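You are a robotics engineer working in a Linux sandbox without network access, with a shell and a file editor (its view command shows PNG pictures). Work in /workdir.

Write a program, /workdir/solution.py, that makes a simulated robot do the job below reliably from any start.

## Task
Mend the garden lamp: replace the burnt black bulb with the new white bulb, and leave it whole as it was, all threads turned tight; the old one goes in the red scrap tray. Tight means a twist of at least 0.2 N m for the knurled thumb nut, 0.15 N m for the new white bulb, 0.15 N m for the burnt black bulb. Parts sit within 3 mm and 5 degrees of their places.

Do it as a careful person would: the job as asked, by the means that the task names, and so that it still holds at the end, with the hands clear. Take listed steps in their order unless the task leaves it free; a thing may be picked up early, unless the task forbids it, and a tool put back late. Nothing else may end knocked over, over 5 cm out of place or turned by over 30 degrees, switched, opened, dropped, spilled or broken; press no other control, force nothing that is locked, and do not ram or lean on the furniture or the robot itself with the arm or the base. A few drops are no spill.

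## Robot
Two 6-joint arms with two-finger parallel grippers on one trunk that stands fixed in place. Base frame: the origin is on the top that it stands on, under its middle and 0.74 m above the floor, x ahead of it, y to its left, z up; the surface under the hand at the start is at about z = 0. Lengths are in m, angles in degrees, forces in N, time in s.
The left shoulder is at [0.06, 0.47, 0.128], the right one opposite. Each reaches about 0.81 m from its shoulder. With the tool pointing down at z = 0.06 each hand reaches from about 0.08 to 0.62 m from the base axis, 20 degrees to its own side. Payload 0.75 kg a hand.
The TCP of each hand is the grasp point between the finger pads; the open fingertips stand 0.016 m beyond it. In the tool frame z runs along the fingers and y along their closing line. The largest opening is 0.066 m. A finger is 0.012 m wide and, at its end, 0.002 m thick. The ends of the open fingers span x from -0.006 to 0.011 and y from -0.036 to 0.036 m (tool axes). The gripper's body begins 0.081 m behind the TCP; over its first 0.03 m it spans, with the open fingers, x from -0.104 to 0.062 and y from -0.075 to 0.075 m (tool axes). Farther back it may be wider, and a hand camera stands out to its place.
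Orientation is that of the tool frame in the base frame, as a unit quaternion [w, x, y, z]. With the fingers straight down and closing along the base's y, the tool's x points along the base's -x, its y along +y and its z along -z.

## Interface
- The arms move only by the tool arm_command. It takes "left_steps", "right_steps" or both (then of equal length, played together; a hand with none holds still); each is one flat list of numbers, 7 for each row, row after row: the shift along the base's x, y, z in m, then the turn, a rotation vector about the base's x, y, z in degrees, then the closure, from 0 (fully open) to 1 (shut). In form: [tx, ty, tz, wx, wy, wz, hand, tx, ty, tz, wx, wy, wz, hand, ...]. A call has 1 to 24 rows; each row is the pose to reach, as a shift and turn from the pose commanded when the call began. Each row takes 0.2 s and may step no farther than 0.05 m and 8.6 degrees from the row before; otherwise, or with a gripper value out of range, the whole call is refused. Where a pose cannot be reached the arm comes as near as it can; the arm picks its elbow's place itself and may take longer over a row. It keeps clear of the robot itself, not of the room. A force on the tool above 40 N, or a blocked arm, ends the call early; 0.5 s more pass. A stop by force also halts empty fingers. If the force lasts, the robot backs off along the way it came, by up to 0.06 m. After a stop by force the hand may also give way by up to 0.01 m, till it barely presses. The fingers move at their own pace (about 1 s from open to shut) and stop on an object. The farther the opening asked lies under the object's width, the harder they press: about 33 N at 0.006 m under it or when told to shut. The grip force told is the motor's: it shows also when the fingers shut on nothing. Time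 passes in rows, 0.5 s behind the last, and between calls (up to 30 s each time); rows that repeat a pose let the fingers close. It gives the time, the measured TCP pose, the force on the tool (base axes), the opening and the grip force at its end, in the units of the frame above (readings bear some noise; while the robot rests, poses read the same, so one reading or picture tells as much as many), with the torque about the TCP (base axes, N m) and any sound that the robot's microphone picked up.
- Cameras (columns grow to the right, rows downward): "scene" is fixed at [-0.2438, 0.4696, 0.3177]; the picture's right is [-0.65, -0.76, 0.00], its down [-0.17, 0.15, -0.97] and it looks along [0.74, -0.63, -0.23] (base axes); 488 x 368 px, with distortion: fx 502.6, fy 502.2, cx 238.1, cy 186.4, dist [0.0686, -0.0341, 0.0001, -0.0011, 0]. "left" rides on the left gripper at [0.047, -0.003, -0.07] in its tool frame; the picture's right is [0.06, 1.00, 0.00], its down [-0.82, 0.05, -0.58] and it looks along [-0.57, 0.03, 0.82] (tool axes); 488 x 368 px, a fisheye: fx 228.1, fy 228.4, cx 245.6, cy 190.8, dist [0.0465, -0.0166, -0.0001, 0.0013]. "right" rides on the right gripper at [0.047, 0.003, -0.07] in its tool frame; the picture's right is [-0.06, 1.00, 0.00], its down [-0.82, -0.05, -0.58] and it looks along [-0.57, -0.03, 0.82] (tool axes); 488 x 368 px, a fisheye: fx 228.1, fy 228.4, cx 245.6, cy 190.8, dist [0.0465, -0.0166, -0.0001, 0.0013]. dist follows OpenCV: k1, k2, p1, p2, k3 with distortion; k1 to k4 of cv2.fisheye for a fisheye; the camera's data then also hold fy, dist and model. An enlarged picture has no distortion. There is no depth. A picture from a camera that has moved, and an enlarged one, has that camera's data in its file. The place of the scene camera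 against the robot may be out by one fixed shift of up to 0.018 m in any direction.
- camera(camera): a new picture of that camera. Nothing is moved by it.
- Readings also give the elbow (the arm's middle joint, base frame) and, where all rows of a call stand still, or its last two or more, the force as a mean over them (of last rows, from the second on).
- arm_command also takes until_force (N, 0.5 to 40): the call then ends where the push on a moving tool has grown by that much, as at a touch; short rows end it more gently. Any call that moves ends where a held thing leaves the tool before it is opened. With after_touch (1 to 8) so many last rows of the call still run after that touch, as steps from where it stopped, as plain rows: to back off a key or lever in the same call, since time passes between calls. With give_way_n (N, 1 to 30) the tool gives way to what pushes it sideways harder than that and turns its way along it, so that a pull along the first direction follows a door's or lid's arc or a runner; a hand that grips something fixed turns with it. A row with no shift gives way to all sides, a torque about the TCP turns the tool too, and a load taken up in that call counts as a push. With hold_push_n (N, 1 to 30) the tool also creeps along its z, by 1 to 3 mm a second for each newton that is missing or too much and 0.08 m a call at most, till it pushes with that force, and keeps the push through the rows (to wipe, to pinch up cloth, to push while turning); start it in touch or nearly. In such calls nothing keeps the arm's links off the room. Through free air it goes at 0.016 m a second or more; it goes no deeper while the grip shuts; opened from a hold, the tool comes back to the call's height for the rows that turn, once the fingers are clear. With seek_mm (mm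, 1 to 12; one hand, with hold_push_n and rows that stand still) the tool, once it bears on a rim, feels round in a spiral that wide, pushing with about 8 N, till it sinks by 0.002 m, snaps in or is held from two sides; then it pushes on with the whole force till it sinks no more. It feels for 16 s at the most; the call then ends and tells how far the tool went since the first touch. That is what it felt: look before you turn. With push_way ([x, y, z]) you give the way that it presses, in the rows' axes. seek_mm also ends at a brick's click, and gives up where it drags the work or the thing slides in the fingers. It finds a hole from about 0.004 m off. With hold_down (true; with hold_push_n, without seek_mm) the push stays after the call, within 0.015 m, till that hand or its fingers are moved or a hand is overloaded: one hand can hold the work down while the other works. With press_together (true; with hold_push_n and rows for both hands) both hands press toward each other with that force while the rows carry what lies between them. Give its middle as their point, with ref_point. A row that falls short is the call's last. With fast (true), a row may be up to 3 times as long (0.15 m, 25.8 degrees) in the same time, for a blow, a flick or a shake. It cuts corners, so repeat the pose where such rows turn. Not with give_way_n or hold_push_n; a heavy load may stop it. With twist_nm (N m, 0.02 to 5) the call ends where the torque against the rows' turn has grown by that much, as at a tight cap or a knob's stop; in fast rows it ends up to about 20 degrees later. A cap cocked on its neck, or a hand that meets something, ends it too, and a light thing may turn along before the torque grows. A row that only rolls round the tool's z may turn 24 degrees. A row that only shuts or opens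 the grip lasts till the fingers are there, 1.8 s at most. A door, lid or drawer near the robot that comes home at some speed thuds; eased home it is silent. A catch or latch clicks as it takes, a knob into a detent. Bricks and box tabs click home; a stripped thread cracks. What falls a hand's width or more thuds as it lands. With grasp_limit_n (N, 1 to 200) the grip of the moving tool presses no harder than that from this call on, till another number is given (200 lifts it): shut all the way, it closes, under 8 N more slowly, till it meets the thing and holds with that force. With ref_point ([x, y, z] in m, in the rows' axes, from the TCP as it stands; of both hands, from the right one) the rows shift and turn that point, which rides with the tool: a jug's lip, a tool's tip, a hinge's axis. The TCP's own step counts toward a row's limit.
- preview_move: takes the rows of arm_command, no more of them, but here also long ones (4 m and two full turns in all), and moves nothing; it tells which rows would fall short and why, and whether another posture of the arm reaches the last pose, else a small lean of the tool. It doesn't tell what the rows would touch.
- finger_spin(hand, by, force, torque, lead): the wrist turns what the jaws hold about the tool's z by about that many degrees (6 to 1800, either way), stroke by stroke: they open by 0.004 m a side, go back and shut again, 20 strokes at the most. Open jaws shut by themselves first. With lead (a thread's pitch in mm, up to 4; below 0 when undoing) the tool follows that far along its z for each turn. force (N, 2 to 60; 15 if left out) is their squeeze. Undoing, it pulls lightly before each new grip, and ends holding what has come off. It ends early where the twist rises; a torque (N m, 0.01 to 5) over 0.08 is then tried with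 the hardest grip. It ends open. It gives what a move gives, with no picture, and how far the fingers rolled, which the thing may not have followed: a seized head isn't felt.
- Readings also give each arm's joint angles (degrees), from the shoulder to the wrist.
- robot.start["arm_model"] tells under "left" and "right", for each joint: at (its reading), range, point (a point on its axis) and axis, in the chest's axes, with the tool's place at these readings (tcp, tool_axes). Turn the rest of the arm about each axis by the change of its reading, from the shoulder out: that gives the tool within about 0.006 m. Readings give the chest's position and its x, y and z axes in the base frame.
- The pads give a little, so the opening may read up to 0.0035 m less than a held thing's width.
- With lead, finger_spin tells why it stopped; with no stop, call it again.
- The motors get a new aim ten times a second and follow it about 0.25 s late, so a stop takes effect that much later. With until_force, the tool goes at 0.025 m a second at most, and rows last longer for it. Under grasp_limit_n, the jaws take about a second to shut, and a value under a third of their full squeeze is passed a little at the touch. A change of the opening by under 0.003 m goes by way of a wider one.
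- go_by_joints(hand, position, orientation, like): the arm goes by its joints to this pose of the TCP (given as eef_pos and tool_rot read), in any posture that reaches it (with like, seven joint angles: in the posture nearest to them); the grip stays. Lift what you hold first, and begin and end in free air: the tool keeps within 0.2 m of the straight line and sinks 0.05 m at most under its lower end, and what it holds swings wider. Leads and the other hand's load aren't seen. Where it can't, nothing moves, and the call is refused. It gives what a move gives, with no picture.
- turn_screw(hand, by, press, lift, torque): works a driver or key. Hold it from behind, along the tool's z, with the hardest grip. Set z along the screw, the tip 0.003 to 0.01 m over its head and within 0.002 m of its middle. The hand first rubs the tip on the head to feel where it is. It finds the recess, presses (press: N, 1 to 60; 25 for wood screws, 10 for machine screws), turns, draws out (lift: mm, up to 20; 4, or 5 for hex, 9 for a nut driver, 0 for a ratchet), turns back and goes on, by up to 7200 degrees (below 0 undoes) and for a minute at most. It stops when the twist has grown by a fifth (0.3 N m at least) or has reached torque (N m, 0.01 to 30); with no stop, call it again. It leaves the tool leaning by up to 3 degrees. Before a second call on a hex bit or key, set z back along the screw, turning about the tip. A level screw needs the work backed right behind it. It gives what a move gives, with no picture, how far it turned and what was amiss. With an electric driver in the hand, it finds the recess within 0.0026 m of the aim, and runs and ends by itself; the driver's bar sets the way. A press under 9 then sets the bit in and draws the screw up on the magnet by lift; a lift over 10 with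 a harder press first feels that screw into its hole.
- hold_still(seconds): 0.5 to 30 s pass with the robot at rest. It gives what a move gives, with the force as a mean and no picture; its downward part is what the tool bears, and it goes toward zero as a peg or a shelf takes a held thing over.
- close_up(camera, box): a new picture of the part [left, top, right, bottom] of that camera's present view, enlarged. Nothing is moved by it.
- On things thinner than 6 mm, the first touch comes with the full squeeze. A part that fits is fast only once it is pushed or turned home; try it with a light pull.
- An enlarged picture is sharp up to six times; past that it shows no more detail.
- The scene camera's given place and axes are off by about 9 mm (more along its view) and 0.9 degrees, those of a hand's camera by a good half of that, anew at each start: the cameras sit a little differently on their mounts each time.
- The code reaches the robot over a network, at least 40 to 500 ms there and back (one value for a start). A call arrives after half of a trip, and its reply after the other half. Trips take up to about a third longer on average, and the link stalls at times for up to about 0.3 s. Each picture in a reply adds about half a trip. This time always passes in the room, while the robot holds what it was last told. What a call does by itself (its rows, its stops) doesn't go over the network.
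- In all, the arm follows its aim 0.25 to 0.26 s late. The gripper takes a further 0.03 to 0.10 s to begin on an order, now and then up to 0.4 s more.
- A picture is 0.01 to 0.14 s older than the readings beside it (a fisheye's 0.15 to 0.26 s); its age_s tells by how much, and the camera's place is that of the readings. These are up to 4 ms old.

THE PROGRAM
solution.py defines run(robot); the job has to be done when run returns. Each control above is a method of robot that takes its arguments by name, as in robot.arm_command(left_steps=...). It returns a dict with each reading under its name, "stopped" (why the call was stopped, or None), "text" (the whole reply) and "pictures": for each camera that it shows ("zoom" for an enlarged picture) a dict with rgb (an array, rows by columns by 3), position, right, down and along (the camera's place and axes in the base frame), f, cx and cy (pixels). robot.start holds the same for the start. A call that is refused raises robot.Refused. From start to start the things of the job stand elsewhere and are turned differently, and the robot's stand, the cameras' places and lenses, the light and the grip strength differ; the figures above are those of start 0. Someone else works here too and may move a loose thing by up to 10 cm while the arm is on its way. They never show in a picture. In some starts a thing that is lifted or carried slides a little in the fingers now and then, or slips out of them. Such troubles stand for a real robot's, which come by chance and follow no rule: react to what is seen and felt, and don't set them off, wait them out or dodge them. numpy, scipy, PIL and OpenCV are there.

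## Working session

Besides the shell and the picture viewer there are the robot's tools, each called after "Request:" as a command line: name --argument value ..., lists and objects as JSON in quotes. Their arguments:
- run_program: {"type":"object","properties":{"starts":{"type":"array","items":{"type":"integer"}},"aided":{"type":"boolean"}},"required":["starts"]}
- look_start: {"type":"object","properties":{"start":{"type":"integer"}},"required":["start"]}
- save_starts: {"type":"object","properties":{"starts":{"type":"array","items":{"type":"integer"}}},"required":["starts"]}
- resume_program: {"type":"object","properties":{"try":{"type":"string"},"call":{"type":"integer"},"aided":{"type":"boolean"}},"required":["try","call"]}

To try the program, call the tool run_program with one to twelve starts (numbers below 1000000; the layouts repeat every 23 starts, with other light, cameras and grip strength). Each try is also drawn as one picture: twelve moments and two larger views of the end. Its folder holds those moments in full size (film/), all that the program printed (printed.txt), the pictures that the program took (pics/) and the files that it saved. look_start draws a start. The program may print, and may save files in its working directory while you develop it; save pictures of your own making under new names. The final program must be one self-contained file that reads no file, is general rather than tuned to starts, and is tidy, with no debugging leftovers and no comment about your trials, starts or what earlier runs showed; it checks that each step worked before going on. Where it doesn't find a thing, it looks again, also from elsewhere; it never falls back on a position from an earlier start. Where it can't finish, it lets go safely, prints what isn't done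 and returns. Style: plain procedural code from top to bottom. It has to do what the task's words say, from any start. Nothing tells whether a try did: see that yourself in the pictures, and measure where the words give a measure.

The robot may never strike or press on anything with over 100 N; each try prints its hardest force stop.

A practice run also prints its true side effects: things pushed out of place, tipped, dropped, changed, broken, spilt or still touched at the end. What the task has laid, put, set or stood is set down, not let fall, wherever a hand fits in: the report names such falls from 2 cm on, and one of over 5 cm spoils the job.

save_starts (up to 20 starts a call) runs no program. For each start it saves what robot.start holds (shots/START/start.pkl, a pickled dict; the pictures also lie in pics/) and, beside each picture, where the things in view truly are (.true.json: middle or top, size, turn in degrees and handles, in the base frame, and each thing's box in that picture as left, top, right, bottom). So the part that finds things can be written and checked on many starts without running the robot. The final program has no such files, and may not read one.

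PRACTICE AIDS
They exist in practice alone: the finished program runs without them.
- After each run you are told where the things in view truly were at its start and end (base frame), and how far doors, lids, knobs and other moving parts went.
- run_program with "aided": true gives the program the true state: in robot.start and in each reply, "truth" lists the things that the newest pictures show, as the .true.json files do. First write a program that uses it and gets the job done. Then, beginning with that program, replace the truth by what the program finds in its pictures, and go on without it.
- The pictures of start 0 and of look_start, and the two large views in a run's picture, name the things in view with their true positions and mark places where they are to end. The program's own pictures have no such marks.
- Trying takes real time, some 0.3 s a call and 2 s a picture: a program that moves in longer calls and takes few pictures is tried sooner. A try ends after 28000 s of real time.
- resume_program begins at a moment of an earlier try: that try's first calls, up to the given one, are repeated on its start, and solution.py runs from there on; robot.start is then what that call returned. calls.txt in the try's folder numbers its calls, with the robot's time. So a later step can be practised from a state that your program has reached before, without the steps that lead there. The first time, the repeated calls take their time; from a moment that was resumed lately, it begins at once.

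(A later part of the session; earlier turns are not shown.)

```bash
cd /workdir && ls && wc -l src/* devrun.py exp.py && cat build.sh
```

```text
__pycache__
ba.py
build.sh
col.py
d6_1.pkl
d6_24.pkl
dev.py
devrun.py
exp.py
fing.pkl
handeye6.pkl
lamp1.pkl
lamp2.pkl
layouts.txt
model0.py
mont.py
pics
runs
shots
solution.py
src
start0
t1.py
t2.py
t3.py
t4.py
t5.py
t6.py
t7.py
truth.py
v
   91 src/a_geom.py
   60 src/b_mesh.py
   56 src/c_parts.py
  136 src/d_fit.py
   84 src/e_kin.py
  112 src/f_move.py
  133 src/g_look.py
   39 devrun.py
   25 exp.py
  736 total
#!/bin/bash
# build.sh exp.py [state.pkl]
cd /workdir; cat src/[a-y]_*.py devrun.py > solution.py
if [ -n "$2" ]; then echo "BLOB='$(base64 -w0 $2)'" >> solution.py; else echo "BLOB=None" >> solution.py; fi
cat $1 >> solution.py; python3 -m py_compile solution.py
```

```bash
cd /workdir && cat src/a_geom.py src/b_mesh.py src/c_parts.py
```

```text
import numpy as np
import cv2
from scipy import ndimage
from scipy.spatial.transform import Rotation


# ---------------------------------------------------------------- poses

def pose(p=(0, 0, 0), R=None):
    T = np.eye(4)
    T[:3, 3] = p
    if R is not None:
        T[:3, :3] = R
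    return T


def rot(v):
    return Rotation.from_rotvec(np.array(v, float)).as_matrix()


def rotvec(R):
    return Rotation.from_matrix(np.array(R[:3, :3])).as_rotvec()


def rot_z(degrees):
    return rot([0, 0, np.radians(degrees)])


def inv(T):
    return pose(-T[:3, :3].T @ T[:3, 3], T[:3, :3].T)


def apply(T, P):
    return np.asarray(P, float) @ T[:3, :3].T + T[:3, 3]


def unit(v):
    v = np.asarray(v, float)
    return v / (np.linalg.norm(v, axis=-1, keepdims=True) + 1e-12)


def norm(v):
    return float(np.linalg.norm(v))


def wrap(degrees):
    return (degrees + 180.0) % 360.0 - 180.0


def heading(v):
    return float(np.degrees(np.arctan2(v[1], v[0])))


# ---------------------------------------------------------------- cameras

def camera_pose(pic):
    axes = np.column_stack([pic['right'], pic['down'], pic['along']])
    return pose(pic['position'], Rotation.from_matrix(axes).as_matrix())


def project(pic, P):
    """Pixels of points given in the camera's frame."""
    x, y, z = np.moveaxis(P, -1, 0)
    r = np.hypot(x, y) + 1e-12
    if pic.get('model') == 'fisheye':
        k, t = pic['dist'], np.arctan2(r, z)
        t = np.minimum(t, 1.5)
        s = t * (1 + k[0] * t**2 + k[1] * t**4 + k[2] * t**6 + k[3] * t**8) / r
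    else:
        s = 1 / np.maximum(z, 1e-3)
        if pic.get('model') == 'radial':
            k, t = pic['dist'], np.minimum(r * s, 1.0)
            s = s * (1 + k[0] * t**2 + k[1] * t**4)
    return np.stack([pic['cx'] + pic['f'] * x * s, pic['cy'] + pic.get('fy', pic['f']) * y * s], -1)


def sight(pic, uv):
    """Unit rays, in the camera's frame, through these pixels."""
    uv = np.asarray(uv, float)
    x, y = (uv[..., 0] - pic['cx']) / pic['f'], (uv[..., 1] - pic['cy']) / pic.get('fy', pic['f'])
    r = np.hypot(x, y) + 1e-12
    angles = np.linspace(0, 1.45, 300)
    rays = np.column_stack([np.sin(angles), 0 * angles, np.cos(angles)])
    t = np.interp(r, (project(pic, rays)[:, 0] - pic['cx']) / pic['f'], angles)
    return np.stack([np.sin(t) * x / r, np.sin(t) * y / r, np.cos(t)], -1)


def sample(image, uv):
    """Colours at these (fractional) pixels; uv has the shape (a, b, 2)."""
    uv = uv.astype(np.float32)
    return cv2.remap(image, uv[..., 0], uv[..., 1], cv2.INTER_LINEAR, borderMode=cv2.BORDER_REPLICATE)


# ---------------------------------------------------------------- shapes

MAT, CAST, BRASS, BLACK, WHITE, GLASS, STEEL, HIDDEN = range(8)
# For each material, the mix of red, green and blue in which it stands out.
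TINT = np.array([[0, 0, 0], [0, -1, 1], [.6, 0, -.6], [-.33, -.33, -.33], [.3, 0, .3],
                 [.6, -.6, .6], [.6, -1, .6], [0, 0, 0]], np.float32)


def solid(grid, material):
    """A closed surface from rings of points; each ring joins the next, the last the first."""
    m, n = grid.shape[:2]
    index = np.arange(m * n).reshape(m, n)
    beside, above = np.roll(index, -1, 1), np.roll(index, -1, 0)
    quads = np.stack([index, beside, np.roll(beside, -1, 0), above], -1).reshape(-1, 4)
    edges = np.concatenate([np.stack([index, beside, index, np.roll(index, 1, 0)], -1).reshape(-1, 4),
                            np.stack([above, index, index, np.roll(index, 1, 1)], -1).reshape(-1, 4)])
    return {'points': grid.reshape(-1, 3), 'quads': quads, 'edges': edges, 'material': np.full(m * n, material)}


def joined(*meshes):
    first = np.cumsum([0] + [len(m['points']) for m in meshes])
    return {key: np.concatenate([m[key] + (f if key in ('quads', 'edges') else 0) for m, f in zip(meshes, first)])
            for key in meshes[0]}


def moved(T, mesh):
    return dict(mesh, points=apply(T, mesh['points']))


def lathe(profile, material, n=32, x=0.0, stretch=0.0, hollow=False):
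    """A turned part from its (radius, height) outline in mm, drawn out along x by stretch."""
    if not hollow:
        profile = [(0.01, profile[0][1])] + list(profile) + [(0.01, profile[-1][1])]
    angle, shift = np.arange(n) * 2 * np.pi / n, 0.0
    if stretch:
        half = np.linspace(-np.pi / 2, np.pi / 2, n // 2 + 1)
        angle, shift = np.r_[half, half + np.pi], np.repeat([stretch, -stretch], len(half))
    rings = [np.column_stack([x + shift + r * np.cos(angle), r * np.sin(angle), z + 0 * angle]) for r, z in profile]
    return solid(np.array(rings) / 1000, material)


def loft(rings, material):
    """A solid through these cross-sections (mm), each counter-clockwise seen from the next."""
    rings = np.array(rings, float)
    caps = [r.mean(0) + (r - r.mean(0)) * 1e-3 for r in (rings[0], rings[-1])]
    return solid(np.concatenate([[caps[0]], rings, [caps[1]]]) / 1000, material)


def slab(x0, x1, y0, y1, z0, z1, material):
    return loft([[(x0, y0, z), (x1, y0, z), (x1, y1, z), (x0, y1, z)] for z in (z0, z1)], material)


def wire(path, side, radius, material):
    """A round wire along a plane path (mm); side is the normal of that plane."""
    path = np.array(path, float)
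    across = np.cross(unit(np.gradient(path, axis=0)), side)
    angle = np.arange(8)[:, None] * np.pi / 4
    return loft([p + radius * (np.cos(angle) * side + np.sin(angle) * a) for p, a in zip(path, across)], material)


def dome(radius, height, last=80, first=0):
    return [(radius * np.cos(a), height + radius * np.sin(a)) for a in np.radians(np.arange(first, last + 1, 10))]


def body_shape():
    return joined(lathe([(48.15, 2.8), (48.15, 18), (44.8, 21.4)], CAST, 26, stretch=39.9),
                  lathe([(35, 21), (41.4, 21), (41.4, 28), (35, 28)], CAST, hollow=True),
                  lathe([(34.5, 21), (34.5, 21.5)], HIDDEN),
                  lathe([(15, 21), (19, 21), (19, 47), (15, 47)], WHITE, hollow=True),
                  *[lathe([(10.3, 21), (10.3, 28)], CAST, 12, x=x) for x in (-66, 66)],
                  *[lathe([(2.5, 28), (2.5, 43)], BRASS, 12, x=x) for x in (-66, 66)])


def guard_shape():
    bend = [(35.0, 4)] + [(35 * np.cos(a), 59.2 + 29.6 * np.sin(a)) for a in np.radians(np.linspace(0, 72, 7))]
    bars = [wire([(r * np.cos(a), r * np.sin(a), z) for r, z in bend], np.array([-np.sin(a), np.cos(a), 0]), 1.8, BLACK)
            for a in np.radians([45, 135, 225, 315])]
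    hoop = [(35.2 + 1.54 * np.cos(a), 44.4 + 1.54 * np.sin(a)) for a in np.arange(6) * np.pi / 3]
    return joined(lathe([(29.3, 0), (40.66, 0), (40.66, 4.1), (29.3, 4.1)], BLACK, hollow=True),
                  slab(36, 76, -9.66, 9.66, 0, 4.1, BLACK), slab(-76, -36, -9.66, 9.66, 0, 4.1, BLACK),
                  lathe([(11.66, 83.2), (11.66, 97.3)], BLACK, 24), lathe(hoop, BLACK, 12, hollow=True), *bars)


def glass_shape():
    return lathe([(34, 0), (34, 7), (27.5, 7)] + dome(27.5, 59.5), GLASS, 24)


def bulb_shape(material):
    return joined(lathe([(4, 0), (11, 5), (13, 7), (13, 22)], STEEL, 24),
                  lathe([(13, 22), (13.8, 27), (16, 33), (19.5, 41)] + dome(22.4, 53.5, first=-20), material, 32))


def nut_shape():
    return lathe([(7.2, 0), (7.2, 6.1), (12.65, 6.1), (12.65, 15)], BRASS, 24)


def finger_shape(gap):
    """Both fingers in the tool's frame."""
    y = gap * 500
    rings = [[(-20, y + 5.1, -34), (17, y + 5.1, -34), (18.3, y + 23.3, -34), (-21.1, y + 23.3, -34)],
             [(-1.8, y, 16), (8.2, y, 16), (8.2, y + 1.5, 16), (-1.8, y + 1.5, 16)]]
    return joined(loft(rings, BLACK), loft([[(a, -b, c) for a, b, c in ring[::-1]] for ring in rings], BLACK),
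                  slab(-25, 25, y + 2, y + 30, -65, -28, HIDDEN), slab(-25, 25, -y - 30, -y - 2, -65, -28, HIDDEN))


def recoloured(mesh, material):
    return dict(mesh, material=np.full_like(mesh['material'], material))


SHAPES = {'body': body_shape(), 'guard': guard_shape(), 'glass': glass_shape(), 'nut a': nut_shape(),
          'nut b': nut_shape(), 'old bulb': bulb_shape(BLACK), 'new bulb': bulb_shape(WHITE)}
# Where each part's foot sits on the lamp.
SEATS = {'guard': (0, 0, 0.029), 'glass': (0, 0, 0.021), 'nut a': (0.066, 0, 0.033), 'nut b': (-0.066, 0, 0.033),
         'old bulb': (0, 0, 0.021), 'new bulb': (0, 0, 0.021)}
```

```bash
cd /workdir && cat src/d_fit.py src/e_kin.py
```

```text
# ---------------------------------------------------------------- fitting shapes to a picture

def facets(mesh):
    corners = mesh['points'][mesh['quads']]
    normal = np.cross(corners[:, 2] - corners[:, 0], corners[:, 3] - corners[:, 1])
    return corners, normal, np.einsum('ij,ij->i', normal, corners[:, 0]) < 0


def first_hit(mesh, rays):
    """Distance and material of the first opaque facet along each ray from the camera."""
    corners, normal, front = facets(mesh)
    keep = front & (mesh['material'] != GLASS) & (np.linalg.norm(normal, axis=1) > 1e-9)
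    corners, normal, material = corners[keep], normal[keep], mesh['material'][keep]
    distance, found = np.full(len(rays), 9.0), np.full(len(rays), MAT)
    inside = np.ones((len(rays), len(corners)), bool)
    for k in range(4):
        inside &= rays.astype(np.float32) @ unit(np.cross(corners[:, k - 1], corners[:, k])).T.astype(np.float32) <= 0
    ray, facet = np.nonzero(inside)
    far = np.einsum('ij,ij->i', normal[facet], corners[facet, 0]) / np.einsum('ij,ij->i', normal[facet], rays[ray])
    order = np.argsort(-far)
    distance[ray[order]], found[ray[order]] = far[order], material[facet[order]]
    return distance, found


def outline(pic, mesh, T, others, spacing=2.5):
    """Visible outline points of a mesh at the pose T in the camera's frame, among other meshes."""
    seen = moved(T, mesh)
    front = facets(seen)[2]
    edges = mesh['edges']
    edges = edges[(front[edges[:, 2]] != front[edges[:, 3]]) & (mesh['material'][edges[:, 2]] != HIDDEN)]
    a, b = seen['points'][edges[:, 0]], seen['points'][edges[:, 1]]
    length = np.minimum(np.linalg.norm(project(pic, a) - project(pic, b), axis=1), 400)
    total = np.cumsum(length)
    at = np.arange(spacing / 2, total[-1], spacing)
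    which = np.searchsorted(total, at)
    t = (1 - (total[which] - at) / length[which])[:, None]
    edges, a, b = edges[which], a[which], b[which]
    P = a + t * (b - a)
    out = unit(np.cross(a, b)) * np.where(front[edges[:, 2]], 1, -1)[:, None]
    far = np.linalg.norm(P, axis=1)
    scene = joined(seen, *others)
    distance, behind = first_hit(scene, unit(unit(P) + out * 0.8 / pic['f']))
    inner, own = first_hit(scene, unit(unit(P) - out * 0.8 / pic['f']))
    material = mesh['material'][edges[:, 2]]
    uv = project(pic, P)
    h, w = pic['rgb'].shape[:2]
    ok = (distance > far - 0.0012) & (behind != material) & (behind != HIDDEN)
    ok &= np.where(material == GLASS, inner > far - 0.0012, (own == material) & (inner > far - 0.008))
    ok &= (uv[:, 0] > 4) & (uv[:, 0] < w - 5) & (uv[:, 1] > 4) & (uv[:, 1] < h - 5) & (P[:, 2] > 0.55 * far)
    along = unit(project(pic, P + 1e-4 * unit(b - a)) - uv)
    normal = np.column_stack([along[:, 1], -along[:, 0]])
    normal *= np.sign(np.sum(normal * (project(pic, P + 1e-4 * out) - uv), axis=1))[:, None]
    tint = TINT[material] - np.where((material == GLASS)[:, None], 0, TINT[behind])
    return {'P': apply(inv(T), P[ok]), 'uv': uv[ok], 'normal': normal[ok], 'tint': tint[ok],
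            'material': material[ok], 'edge': edges[ok, :2], 't': t[ok]}


def edge_strength(pic, line, reach):
    """How strongly the expected colour step shows along each normal, in half-pixel steps."""
    image = pic.setdefault('float', pic['rgb'].astype(np.float32))
    steps = np.arange(-reach - 1.5, reach + 1.6, 0.5)
    normal = line['normal'][:, None]
    uv = line['uv'][:, None] + steps[None, :, None] * normal
    along = normal[..., ::-1] * [1, -1]
    colour = sum(sample(image, uv + k * along) for k in (-1, 0, 1)) / 3
    value = ndimage.gaussian_filter1d(np.einsum('ijk,ik->ij', colour, line['tint']), 1.0, axis=1)
    return steps[2:-2], value[:, :-4] - value[:, 4:]


def edge_peaks(pic, line, reach):
    """Offsets of the colour steps along each normal, and a weight from 0 to 1 for each."""
    steps, e = edge_strength(pic, line, reach)
    left, mid, right = e[:, :-2], e[:, 1:-1], e[:, 2:]
    peak = (mid > left) & (mid >= right) & (mid > 0)
    offset = steps[1:-1] + 0.25 * (right - left) / np.maximum(2 * mid - left - right, 1e-6) * peak
    weight = peak * mid**2 / (mid**2 + 6.0**2) * mid / (0.5 * mid + 0.5 * mid.max(1, keepdims=True) + 1e-6)
    return offset, weight


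def nudged(T, step):
    return T @ pose(step[3:], rot(step[:3]))


def jacobian(pic, T, line):
    base = project(pic, apply(T, line['P']))
    columns = [project(pic, apply(nudged(T, 1e-5 * e), line['P'])) - base for e in np.eye(6)]
    return np.einsum('kij,ij->ik', np.array(columns), line['normal']) / 1e-5


def fit(pic, mesh, T, others, sigma, widths=(6, 3, 1.5, 0.8), prior=None):
    """Pose of a mesh in the camera's frame that lays its outline on the picture's edges.

    sigma tells how far it may lie from the prior: three turns (degrees) and three shifts (mm) in its own axes.
    Gives the pose, the share of the outline that was found, its number of points and the pose's information."""
    prior = T if prior is None else prior
    stiffness = 1 / np.r_[np.radians(sigma[:3]), np.array(sigma[3:]) / 1000]**2
    for width in widths:
        line = outline(pic, mesh, T, others)
        count = len(line['P'])
        if count < 12:
            return {'T': T, 'share': 0.0, 'count': count}
        offset, weight = edge_peaks(pic, line, 2.5 * width + 2)
        J = jacobian(pic, T, line)
        away = inv(prior) @ T
        away = np.r_[rotvec(away), away[:3, :3].T @ away[:3, 3]]
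        step = np.zeros(6)
        for _ in range(8):
            near = weight * np.exp(-0.5 * ((offset - (J @ step)[:, None]) / width)**2)
            total = near.sum(1)
            aim = (near * offset).sum(1) / (total + 1e-9)
            trust = total / (total + 0.25) / (4 * width**2)
            info = J.T @ (J * trust[:, None])
            step = np.linalg.solve(info + np.diag(stiffness), J.T @ (trust * aim) - stiffness * away)
        T = nudged(T, step)
    found = ((weight > 0.3) & (np.abs(offset - (J @ step)[:, None]) < 1.2)).any(1)
    return {'T': T, 'share': float(found.mean()), 'count': count, 'info': info}


def slide(pic, mesh, T, others, reach):
    """Turns the view of a mesh by up to reach pixels to where its outline matches best."""
    line = outline(pic, mesh, T, others, 4.0)
    if len(line['P']) < 12:
        return T
    centre = apply(T, line['P'].mean(0))
    u = unit(np.cross([0, 1, 0], centre))
    v = unit(np.cross(centre, u))
    grid = np.arange(-reach, reach + 0.1, 2.0) / pic['f']
    turns = np.array([a * u + b * v for a in grid for b in grid])
    P = apply(T, line['P'])
    uv = project(pic, P[None] + np.cross(turns[:, None], P[None]))
    soft = pic.setdefault('soft', cv2.GaussianBlur(pic['rgb'].astype(np.float32), (0, 0), 1.2))
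    change = sample(soft, uv - 2 * line['normal']) - sample(soft, uv + 2 * line['normal'])
    score = np.tanh(np.einsum('ijk,jk->ij', change, line['tint']) / 15).mean(1)
    return pose(R=rot(turns[np.argmax(score)])) @ T


# ---------------------------------------------------------------- the arm's kinematics

def spin(axis, degrees):
    x, y, z = axis
    K = np.array([[0, -z, y], [z, 0, -x], [-y, x, 0]])
    return np.eye(3) + np.sin(np.radians(degrees)) * K + (1 - np.cos(np.radians(degrees))) * K @ K


def chain(arm, q):
    """Tool pose at these joint angles, and its twist (shift, turn) for one degree of each joint."""
    T, points, axes = pose(arm['chest']), [], []
    for point, axis, angle in zip(arm['point'], arm['axis'], q - arm['at']):
        points.append(apply(T, point))
        axes.append(T[:3, :3] @ axis)
        R = spin(axis, angle)
        T = T @ pose(point - R @ point, R)
    T = T @ arm['tool']
    return T, np.radians(np.vstack([np.cross(axes, T[:3, 3] - points).T, np.transpose(axes)]))


def twist(A, B):
    """Shift and turn, in the base's axes, that lead from pose A to pose B."""
    return np.r_[B[:3, 3] - A[:3, 3], rotvec(B[:3, :3] @ A[:3, :3].T)]


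def solve(arm, T, q):
    """Joint angles near q that put the tool at T, or None."""
    q = np.array(q, float)
    for _ in range(30):
        now, J = chain(arm, q)
        error = twist(now, T)
        if norm(error) < 2e-5:
            return q
        step = np.linalg.solve(J.T @ J + 1e-8 * np.eye(len(q)), J.T @ error)
        q += step * min(1, 25 / np.abs(step).max())
    return None


def make_arm(start, hand):
    model = start['arm_model'][hand]
    joints = [i for i, axis in enumerate(model['axis']) if any(axis)]
    axes = Rotation.from_matrix(np.transpose(model['tool_axes'])).as_matrix()
    return {'hand': hand, 'joints': joints, 'chest': np.array(start['chest position']),
            'point': np.array(model['point'])[joints], 'axis': unit(model['axis'])[joints],
            'at': np.array(model['at'])[joints], 'range': np.array(model['range'])[joints],
            'tool': pose(model['tcp'], axes)}


def read_pose(reply, hand):
    w, x, y, z = reply[hand + '_tool_rot']
    return pose(reply[hand + '_eef_pos'], Rotation.from_quat([x, y, z, w]).as_matrix())


def upright(yaw, lean=0.0):
    """Tool axes: fingers down, the tool's -x at this heading, the fingertips leaning out that way by lean."""
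    return rot_z(yaw) @ spin((0, 1, 0), -lean) @ np.diag([-1.0, 1, -1])


def stretch(arm, T):
    """How much farther the wrist could get from the shoulder than it is with the tool at T."""
    shoulder, elbow, wrist = arm['point'][[1, 2, 4]]
    centre = apply(T, apply(inv(arm['tool']), wrist))
    return norm(elbow - shoulder) + norm(wrist - elbow) - norm(centre - shoulder - arm['chest'])


def bearing(arm, p):
    return heading(np.asarray(p) - arm['point'][1])


def joints_for(arm, T):
    """Joint readings, elbow up, at which the tool truly lies at T; None if it is out of reach."""
    if stretch(arm, T) < 0.002:
        return None
    azimuth = bearing(arm, T[:3, 3] - 0.2 * T[:3, 2])
    roll = wrap(heading(T[:3, 1]) - 90 - azimuth)
    sense = arm['axis'][0, 2]
    q = solve(arm, T, [azimuth * sense, 15, 80, 0, 80, -roll * sense])
    if q is None:
        return None
    q = wrap(q - arm['offset'])
    inside = (q > arm['range'][:, 0] + 2).all() and (q < arm['range'][:, 1] - 2).all()
    return q if inside and q[4] > 15 else None
```

```bash
cd /workdir && cat src/f_move.py src/g_look.py devrun.py exp.py
```

```text
# ---------------------------------------------------------------- moving

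PLAY = np.array([0.08, 0.78, 0.36, 0.15, 0.22, 0.17])     # degrees that each joint lags behind its command


class Trouble(Exception):
    """A step that could not be done."""


def tool(arm):
    return chain(arm, arm['q'] + arm['offset'])[0]


def set_reading(arm, T):
    q = solve(arm, T, arm['q'])
    if q is not None:
        arm['q'] = q


def call(job, name, **arguments):
    """Runs one control of the robot and takes in its readings."""
    reply = getattr(job['robot'], name)(**arguments)
    take_readings(job, reply)
    return reply


def take_readings(job, reply):
    for hand, arm in job['arms'].items():
        if hand + '_eef_pos' in reply:
            arm['q'] = np.array(reply[hand + '_joint angles'])[arm['joints']]
            set_reading(arm, read_pose(reply, hand))
            arm['gap'] = reply[hand + '_finger_gap']


def play_rows(job, arm, rows, **options):
    steps = [float(v) for row in rows for v in row]
    return call(job, 'arm_command', **{arm['hand'] + '_steps': steps}, **options)


def follow(job, arm, path, **options):
    """Plays a path of joint angles, leading each joint by its play. Gives the last reply."""
    for first in range(0, len(path), 22):
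        before, lead = arm['q'].copy(), arm['slack'].copy()
        origin = last = chain(arm, before + lead)[0]
        rows, previous = [], before if first == 0 else path[first - 1]
        for q in path[first:first + 22]:
            change = q - previous
            lead = np.where(np.abs(change) > 0.03, np.sign(change) * np.maximum(PLAY, np.sign(change) * lead), lead)
            previous, aim = q, chain(arm, q + lead)[0]
            step = twist(last, aim)
            parts = int(max(norm(step[:3]) / 0.049, norm(step[3:]) / np.radians(8.5))) + 1
            for k in range(1, parts + 1):
                between = pose(last[:3, 3] + step[:3] * k / parts, rot(step[3:] * k / parts) @ last[:3, :3])
                row = twist(origin, between)
                rows.append([*row[:3], *np.degrees(row[3:]), arm['closure']])
            last = aim
        reply = play_rows(job, arm, rows[:24], **options)
        went = (arm['q'] - before) * np.sign(lead) > 0.08
        arm['slack'] = np.where(went, np.sign(lead) * PLAY, np.clip(previous + lead - arm['q'], -2 * PLAY, 2 * PLAY))
        if reply['stopped']:
            arm['slack'] = np.zeros(6)
            break
    return reply


def move(job, arm, T, pace=0.035, **options):
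    """Takes the tool along a straight line to the true pose T. Gives the reply."""
    start, goal, here = arm['q'], joints_for(arm, T), tool(arm)
    if goal is None:
        raise Trouble('a pose is out of the reach of the %s arm' % arm['hand'])
    turn = max(np.abs(goal - start)[5], np.degrees(norm(twist(here, T)[3:])))
    count = int(1.25 * max(norm(T[:3, 3] - here[:3, 3]) / pace, turn / 7.0)) + 1
    path = []
    for s in np.arange(1, count + 1) / count:
        s -= 0.25 * np.sin(2 * np.pi * s) / (2 * np.pi)
        q = start + s * (goal - start)
        between = chain(arm, q + arm['offset'])[0]
        between[:3, 3] = here[:3, 3] + s * (T[:3, 3] - here[:3, 3])
        straight = solve(arm, between, q + arm['offset']) if stretch(arm, between) > 0.002 else None
        path.append(q if straight is None else straight - arm['offset'])
    return follow(job, arm, path, **options)


def settle(job, arm, T, point=(0, 0, 0), across=0.0005, height=0.0012, tilt=0.8, tries=12):
    """Trims the pose until a point that rides with the tool is where the tool pose T would put it."""
    for _ in range(tries):
        here, J = chain(arm, arm['q'] + arm['offset'])
        lever = here[:3, :3] @ np.array(point, float)
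        J[:3] += np.cross(J[3:].T, lever).T
        error = np.r_[apply(T, point) - apply(here, point), twist(here, T)[3:]]
        scale = 1 / np.array([across, across, height] + [np.radians(tilt)] * 3)
        off = error * scale
        if max(norm(off[:2]), abs(off[2]), norm(off[3:5]), abs(off[5])) < 1:
            return True
        best = None
        for used in ([3], [4], [5], [3, 4], [0, 4], [3, 4, 5], [0, 3, 4, 5], [2, 3, 4, 5], [0, 2, 3, 4, 5], range(6)):
            step = np.zeros(6)
            step[list(used)] = np.linalg.lstsq((J * scale[:, None])[:, list(used)], off, rcond=None)[0]
            rest = norm(off - (J @ step) * scale) + 0.22 * np.dot([1.5, 1.5, 1.2, 0.6, 0.6, 0.2], step != 0)
            if best is None or rest < best[0]:
                best = rest, step
        follow(job, arm, [arm['q'] + 0.85 * best[1]])
    return False


def set_grip(job, arm, gap, force=None):
    """Opens to this gap, or with a force shuts on whatever is between the fingers."""
    arm['closure'] = float(np.clip(1 - gap / 0.066, 0, 1))
    row = [0] * 6 + [arm['closure']]
    return play_rows(job, arm, [row, row], **({'grasp_limit_n': force} if force else {}))


# ---------------------------------------------------------------- calibrating and looking

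# The estimate holds, for each arm, six joint offsets (degrees) and its camera's turn (degrees) and shift (mm),
# and then the lamp's x, y (mm) and heading (degrees).
SLOT = {'left': 0, 'right': 12}
SPREAD = np.array(([2.0, 1.5, 1.5, 4.0, 3.0, 3.0] + [0.4] * 3 + [4.0] * 3) * 2 + [100.0, 100.0, 30.0])
DRIFT = np.array(([0.02] * 6 + [0.0] * 6) * 2 + [0.1, 0.1, 0.1])


def mount_of(arm, x):
    v = x[SLOT[arm['hand']] + 6:][:6]
    return pose(v[3:] / 1000, rot(np.radians(v[:3]))) @ arm['nominal']


def camera_of(arm, x):
    return chain(arm, arm['q'] + x[SLOT[arm['hand']]:][:6])[0] @ mount_of(arm, x)


def lamp_of(x):
    return pose((x[24] / 1000, x[25] / 1000, 0), rot_z(x[26]))


def correct(job, predict, found, floor):
    """Takes a fitted pose into the estimate; predict gives that pose for an estimate."""
    def residual(x):
        D = inv(found['T']) @ predict(x)
        return np.r_[rotvec(D), D[:3, 3]]
    x0, P = job['x'], job['P'] + np.diag(DRIFT**2)
    noise = 2 * np.linalg.inv(found['info'] + np.eye(6)) + np.diag(np.repeat([np.radians(floor[0]), floor[1]], 3)**2)
    x = x0
    for _ in range(2):
        r = residual(x)
        H = np.column_stack([residual(x + 1e-3 * e) - r for e in np.eye(len(x))]) / 1e-3
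        K = P @ H.T @ np.linalg.inv(H @ P @ H.T + noise)
        x = x0 - K @ (r + H @ (x0 - x))
    P = P - K @ H @ P
    job['x'], job['P'] = x, (P + P.T) / 2
    for hand, arm in job['arms'].items():
        arm['offset'], arm['mount'] = x[SLOT[hand]:][:6], mount_of(arm, x)


def loosen_lamp(job, T, mm, degrees):
    """Starts the lamp's part of the estimate afresh at the pose T."""
    job['x'][24:] = 1000 * T[0, 3], 1000 * T[1, 3], heading(T[:3, 0])
    job['P'][24:], job['P'][:, 24:] = 0, 0
    job['P'][24:, 24:] = np.diag([mm**2, mm**2, degrees**2])


def snap(job, arm, box=None):
    """A picture of the hand's camera, whole or enlarged; the arm's joints are brought up to its moment."""
    reply = call(job, 'close_up', camera=arm['hand'], box=box) if box else call(job, 'camera', camera=arm['hand'])
    pic = dict(reply['pictures']['zoom' if box else arm['hand']])
    set_reading(arm, camera_pose(pic) @ inv(arm['nominal']))
    return pic


def eye(arm):
    return tool(arm) @ arm['mount']


def place_of(job, name):
    """Pose of a part in the base frame, wherever it is now."""
    if name == 'body':
        return job['lamp']
    holder, T = job['parts'][name]
    return T if holder == 'table' else job['lamp'] @ T if holder == 'lamp' else tool(job['arms'][holder]) @ T


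def shape_of(job, name):
    """Shape of a part as it shows now: a glass over the socket veils what is in it."""
    if name == 'glass' and job['parts'][name][0] == 'lamp' and job['parts']['guard'][0] == 'lamp':
        return recoloured(lathe([(27.5, 0)] + dome(27.5, 59.5), GLASS, 24), MAT)
    return SHAPES[name]


def around(job, arm, leave_out):
    """Everything known but these parts, in the frame of the hand's camera."""
    view = inv(eye(arm))
    meshes = [moved(inv(arm['mount']), finger_shape(arm['gap']))]
    return meshes + [moved(view @ place_of(job, name), shape_of(job, name)) for name in job['parts'] if name not in leave_out]


def see_fingers(job, arm, pic):
    """Finds how the camera sits on the hand from the outline of the fingers."""
    fingers = finger_shape(arm['gap'])
    T = inv(arm['mount'])
    tries = [fit(pic, fingers, T @ pose((0, 0, dz)), [], [0.3] * 3 + [5] * 3, (12, 8, 5, 3, 1.5, 0.8), T) for dz in (0, -0.006, 0.006)]
    found = max(tries, key=lambda f: f['share'])
    if found['share'] > 0.6:
        correct(job, lambda x: inv(mount_of(arm, x)), found, (0.05, 0.0001))
    return found['share'] > 0.6


def lamp_shape(job):
    """The body with the parts that are known to sit in their seats."""
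    return joined(SHAPES['body'], *[moved(job['parts'][name][1], shape_of(job, name)) for name in job['seated']])


def see_lamp(job, arm, pic, reach=0):
    """Fits the lamp near its known place and corrects the estimate. Tells whether it was there."""
    shape, others = lamp_shape(job), around(job, arm, job['seated'])
    T = inv(eye(arm)) @ lamp_of(job['x'])
    if reach:
        found = fit(pic, shape, slide(pic, shape, T, others, reach), others, [8] * 3 + [25] * 3, (6, 4, 3, 1.5, 0.8, 0.8))
    else:
        found = fit(pic, shape, T, others, [1, 1, 4, 5, 5, 2], (4, 2, 1.2, 0.8))
    job['note']('lamp', arm, pic, shape, found, others)
    if found['share'] < 0.6 or found['count'] < 80:
        return False
    if not reach:
        shift = inv(lamp_of(job['x'])) @ eye(arm) @ found['T']
        if norm(shift[:2, 3]) > 0.0015 or abs(heading(shift[:3, 0])) > 0.7:
            loosen_lamp(job, eye(arm) @ found['T'], 5, 3)
    correct(job, lambda x: inv(camera_of(arm, x)) @ lamp_of(x), found, (0.15, 0.0004))
    seen, level = eye(arm) @ found['T'], lamp_of(job['x'])
    near = np.clip(apply(inv(level), tool(arm)[:3, 3]), (-0.066, 0, 0.03), (0.066, 0, 0.045))
    job['lamp'] = pose(apply(seen, near) - apply(level, near)) @ level
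    return True


def new_job(robot):
    start = robot.start
    job = {'robot': robot, 'arms': {hand: make_arm(start, hand) for hand in SLOT},
           'x': np.zeros(len(SPREAD)), 'P': np.diag(SPREAD**2), 'note': lambda *a: None,
           'parts': {name: ('lamp', pose(seat)) for name, seat in SEATS.items() if name != 'new bulb'},
           'seated': ['guard', 'glass', 'nut a', 'nut b']}
    for hand, arm in job['arms'].items():
        nominal = inv(read_pose(start, hand)) @ camera_pose(start['pictures'][hand])
        arm.update(nominal=nominal, mount=nominal, offset=np.zeros(6), slack=np.zeros(6), closure=0.0)
    take_readings(job, start)
    return job


import pickle, time, os
np.set_printoptions(suppress=True,precision=1,linewidth=170)
class Spy:
    def __init__(s,robot,n=0): s.r=robot; s.start=robot.start; s.Refused=robot.Refused; s.n=n; s.truth=robot.start.get('truth',[]); s.t0=time.time(); s.time=0
    def __getattr__(s,name):
        def f(**kw):
            r=getattr(s.r,name)(**kw); s.n+=1
            if 'truth' in r: s.truth=r['truth']
            s.time=r.get('time',s.time)
            extra=[l for l in r['text'].split('\n') if not l.startswith(('left_','right_','chest','time','taken')) and 'joints allow' not in l and 'f, cx and cy' not in l]
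            if extra or r['stopped']: print('   #%d %s:'%(s.n,name),' | '.join(extra)[:330], '' if not r['stopped'] else 'STOP '+str(r['stopped'])[:40])
            return r
        return f
NAMES={'body':'cast lamp body','guard':'wire lamp guard','glass':'lamp glass','nut':'knurled thumb nut','old':'burnt black bulb','new':'new white bulb'}
def tr(job,*names):
    return ' '.join('%s%s y%d t%s'%(n,(np.array(t['centre'])*1000).round().astype(int).tolist(),t['yaw'],t.get('tilt')) for n in names for t in job['robot'].truth if t['name']==NAMES[n] and 'centre' in t).replace(', ',',')
def dev_hooks(job):
    def note(tag,arm,pic,shape,found,others):
        n=job['robot'].n
        im=cv2.resize(pic['rgb'][:,:,::-1],None,fx=2,fy=2,interpolation=cv2.INTER_CUBIC)
        L=outline(pic,shape,found['T'],others,2.5)
        cols=[(0,0,0),(255,255,0),(255,0,255),(0,255,255),(0,0,255),(255,128,0),(0,128,255),(0,0,0)]
        for p,m in zip(L['uv'],L['material']):
            q=np.round(2*p+0.5).astype(int); im[q[1]:q[1]+2,q[0]:q[0]+2]=cols[m]
        cv2.putText(im,'%d %s %.2f %d'%(n,tag,found['share'],found['count']),(10,30),0,0.9,(255,255,255),2)
        cv2.imwrite('o%04d_%s.jpg'%(n,tag.replace(' ','')),im,[1,85])
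        rec=dict(tag=tag,n=n,hand=arm['hand'],pic={k:v for k,v in pic.items() if k not in('float','soft','rgb')},T=found['T'],share=found['share'],count=found['count'],eye=eye(arm),mount=arm['mount'],gap=arm['gap'],parts=dict(job['parts']),seated=list(job['seated']),lamp=job.get('lamp'),q=arm['q'].copy(),truth=job['robot'].truth,png=cv2.imencode('.png',pic['rgb'])[1])
        pickle.dump(rec,open('fits.pkl','ab'))
    job['note']=note
def save(job,tag):
    print('== saved',tag,'call',job['robot'].n,'t',job['robot'].time,'real',round(time.time()-job['robot'].t0))
    pickle.dump((job['robot'].n,{k:v for k,v in job.items() if k not in('robot','note')}),open('state_%s.pkl'%tag.replace(' ','_'),'wb'))
def restore(robot,blob):
    import base64
    n,job=pickle.loads(base64.b64decode(blob)); job['robot']=Spy(robot,n); dev_hooks(job); return job
def rel(job,arm):
    T=inv(job['lamp'])@tool(arm); return '%s tilt %s'%(T[:3,3]*1000,np.degrees(T[:2,2]))
def run(robot):
    robot=Spy(robot); job=new_job(robot); dev_hooks(job)
    for h,arm in job['arms'].items(): see_fingers(job,arm,robot.start['pictures'][h])
    t=[t for t in robot.truth if t['name']=='lamp glass'][0]
    job['lamp']=pose(t['centre'][:2]+[0],rot_z(t['yaw'])); loosen_lamp(job,job['lamp'],15,5)
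    A=job['arms']['right']; B=job['arms']['left']; c=job['lamp'][:3,3]; up=np.array([0,0,1.])
    move(job,B,pose([0.3,0.3,0.22],upright(0)))
    az=bearing(A,c)
    for i,(y,b,z) in enumerate(((0,0.06,0.22),(70,0.02,0.17),(-70,0.02,0.17),(0,0.12,0.12))):
        move(job,A,pose(c+z*up-b*rot_z(az)[:,0],upright(az+y)))
        print(see_lamp(job,A,snap(job,A),40 if i==0 else 0),job['x'][12:24],job['x'][24:])
    yaw=heading(-job['lamp'][:3,0])
    def aim(z): return pose(apply(job['lamp'],(0.066,0,z)),upright(yaw))
    set_grip(job,A,0.038)
    move(job,A,aim(0.085)); see_lamp(job,A,snap(job,A)); print(rel(job,A))
    n=robot.n; move(job,A,aim(0.070)); print(rel(job,A)); print(settle(job,A,aim(0.07),(0,0,0.012)),robot.n-n,rel(job,A))
    see_lamp(job,A,snap(job,A)); print(rel(job,A))
    n=robot.n; move(job,A,aim(0.055),pace=0.006); print(rel(job,A)); print(settle(job,A,aim(0.055),(0,0,0.012)),robot.n-n,rel(job,A))
    see_lamp(job,A,snap(job,A)); print(rel(job,A))
    save(job,'atnut')
    print(tr(job,'body','nut'))
    for k in range(6):
        r=call(job,'finger_spin',hand='right',by=-40,lead=-1.0)
        print(r['time'],A['q'],A['gap'],rel(job,A),r['right_force'],r['right_torque'])
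        see_lamp(job,A,snap(job,A)); print(tr(job,'body','nut'))
```

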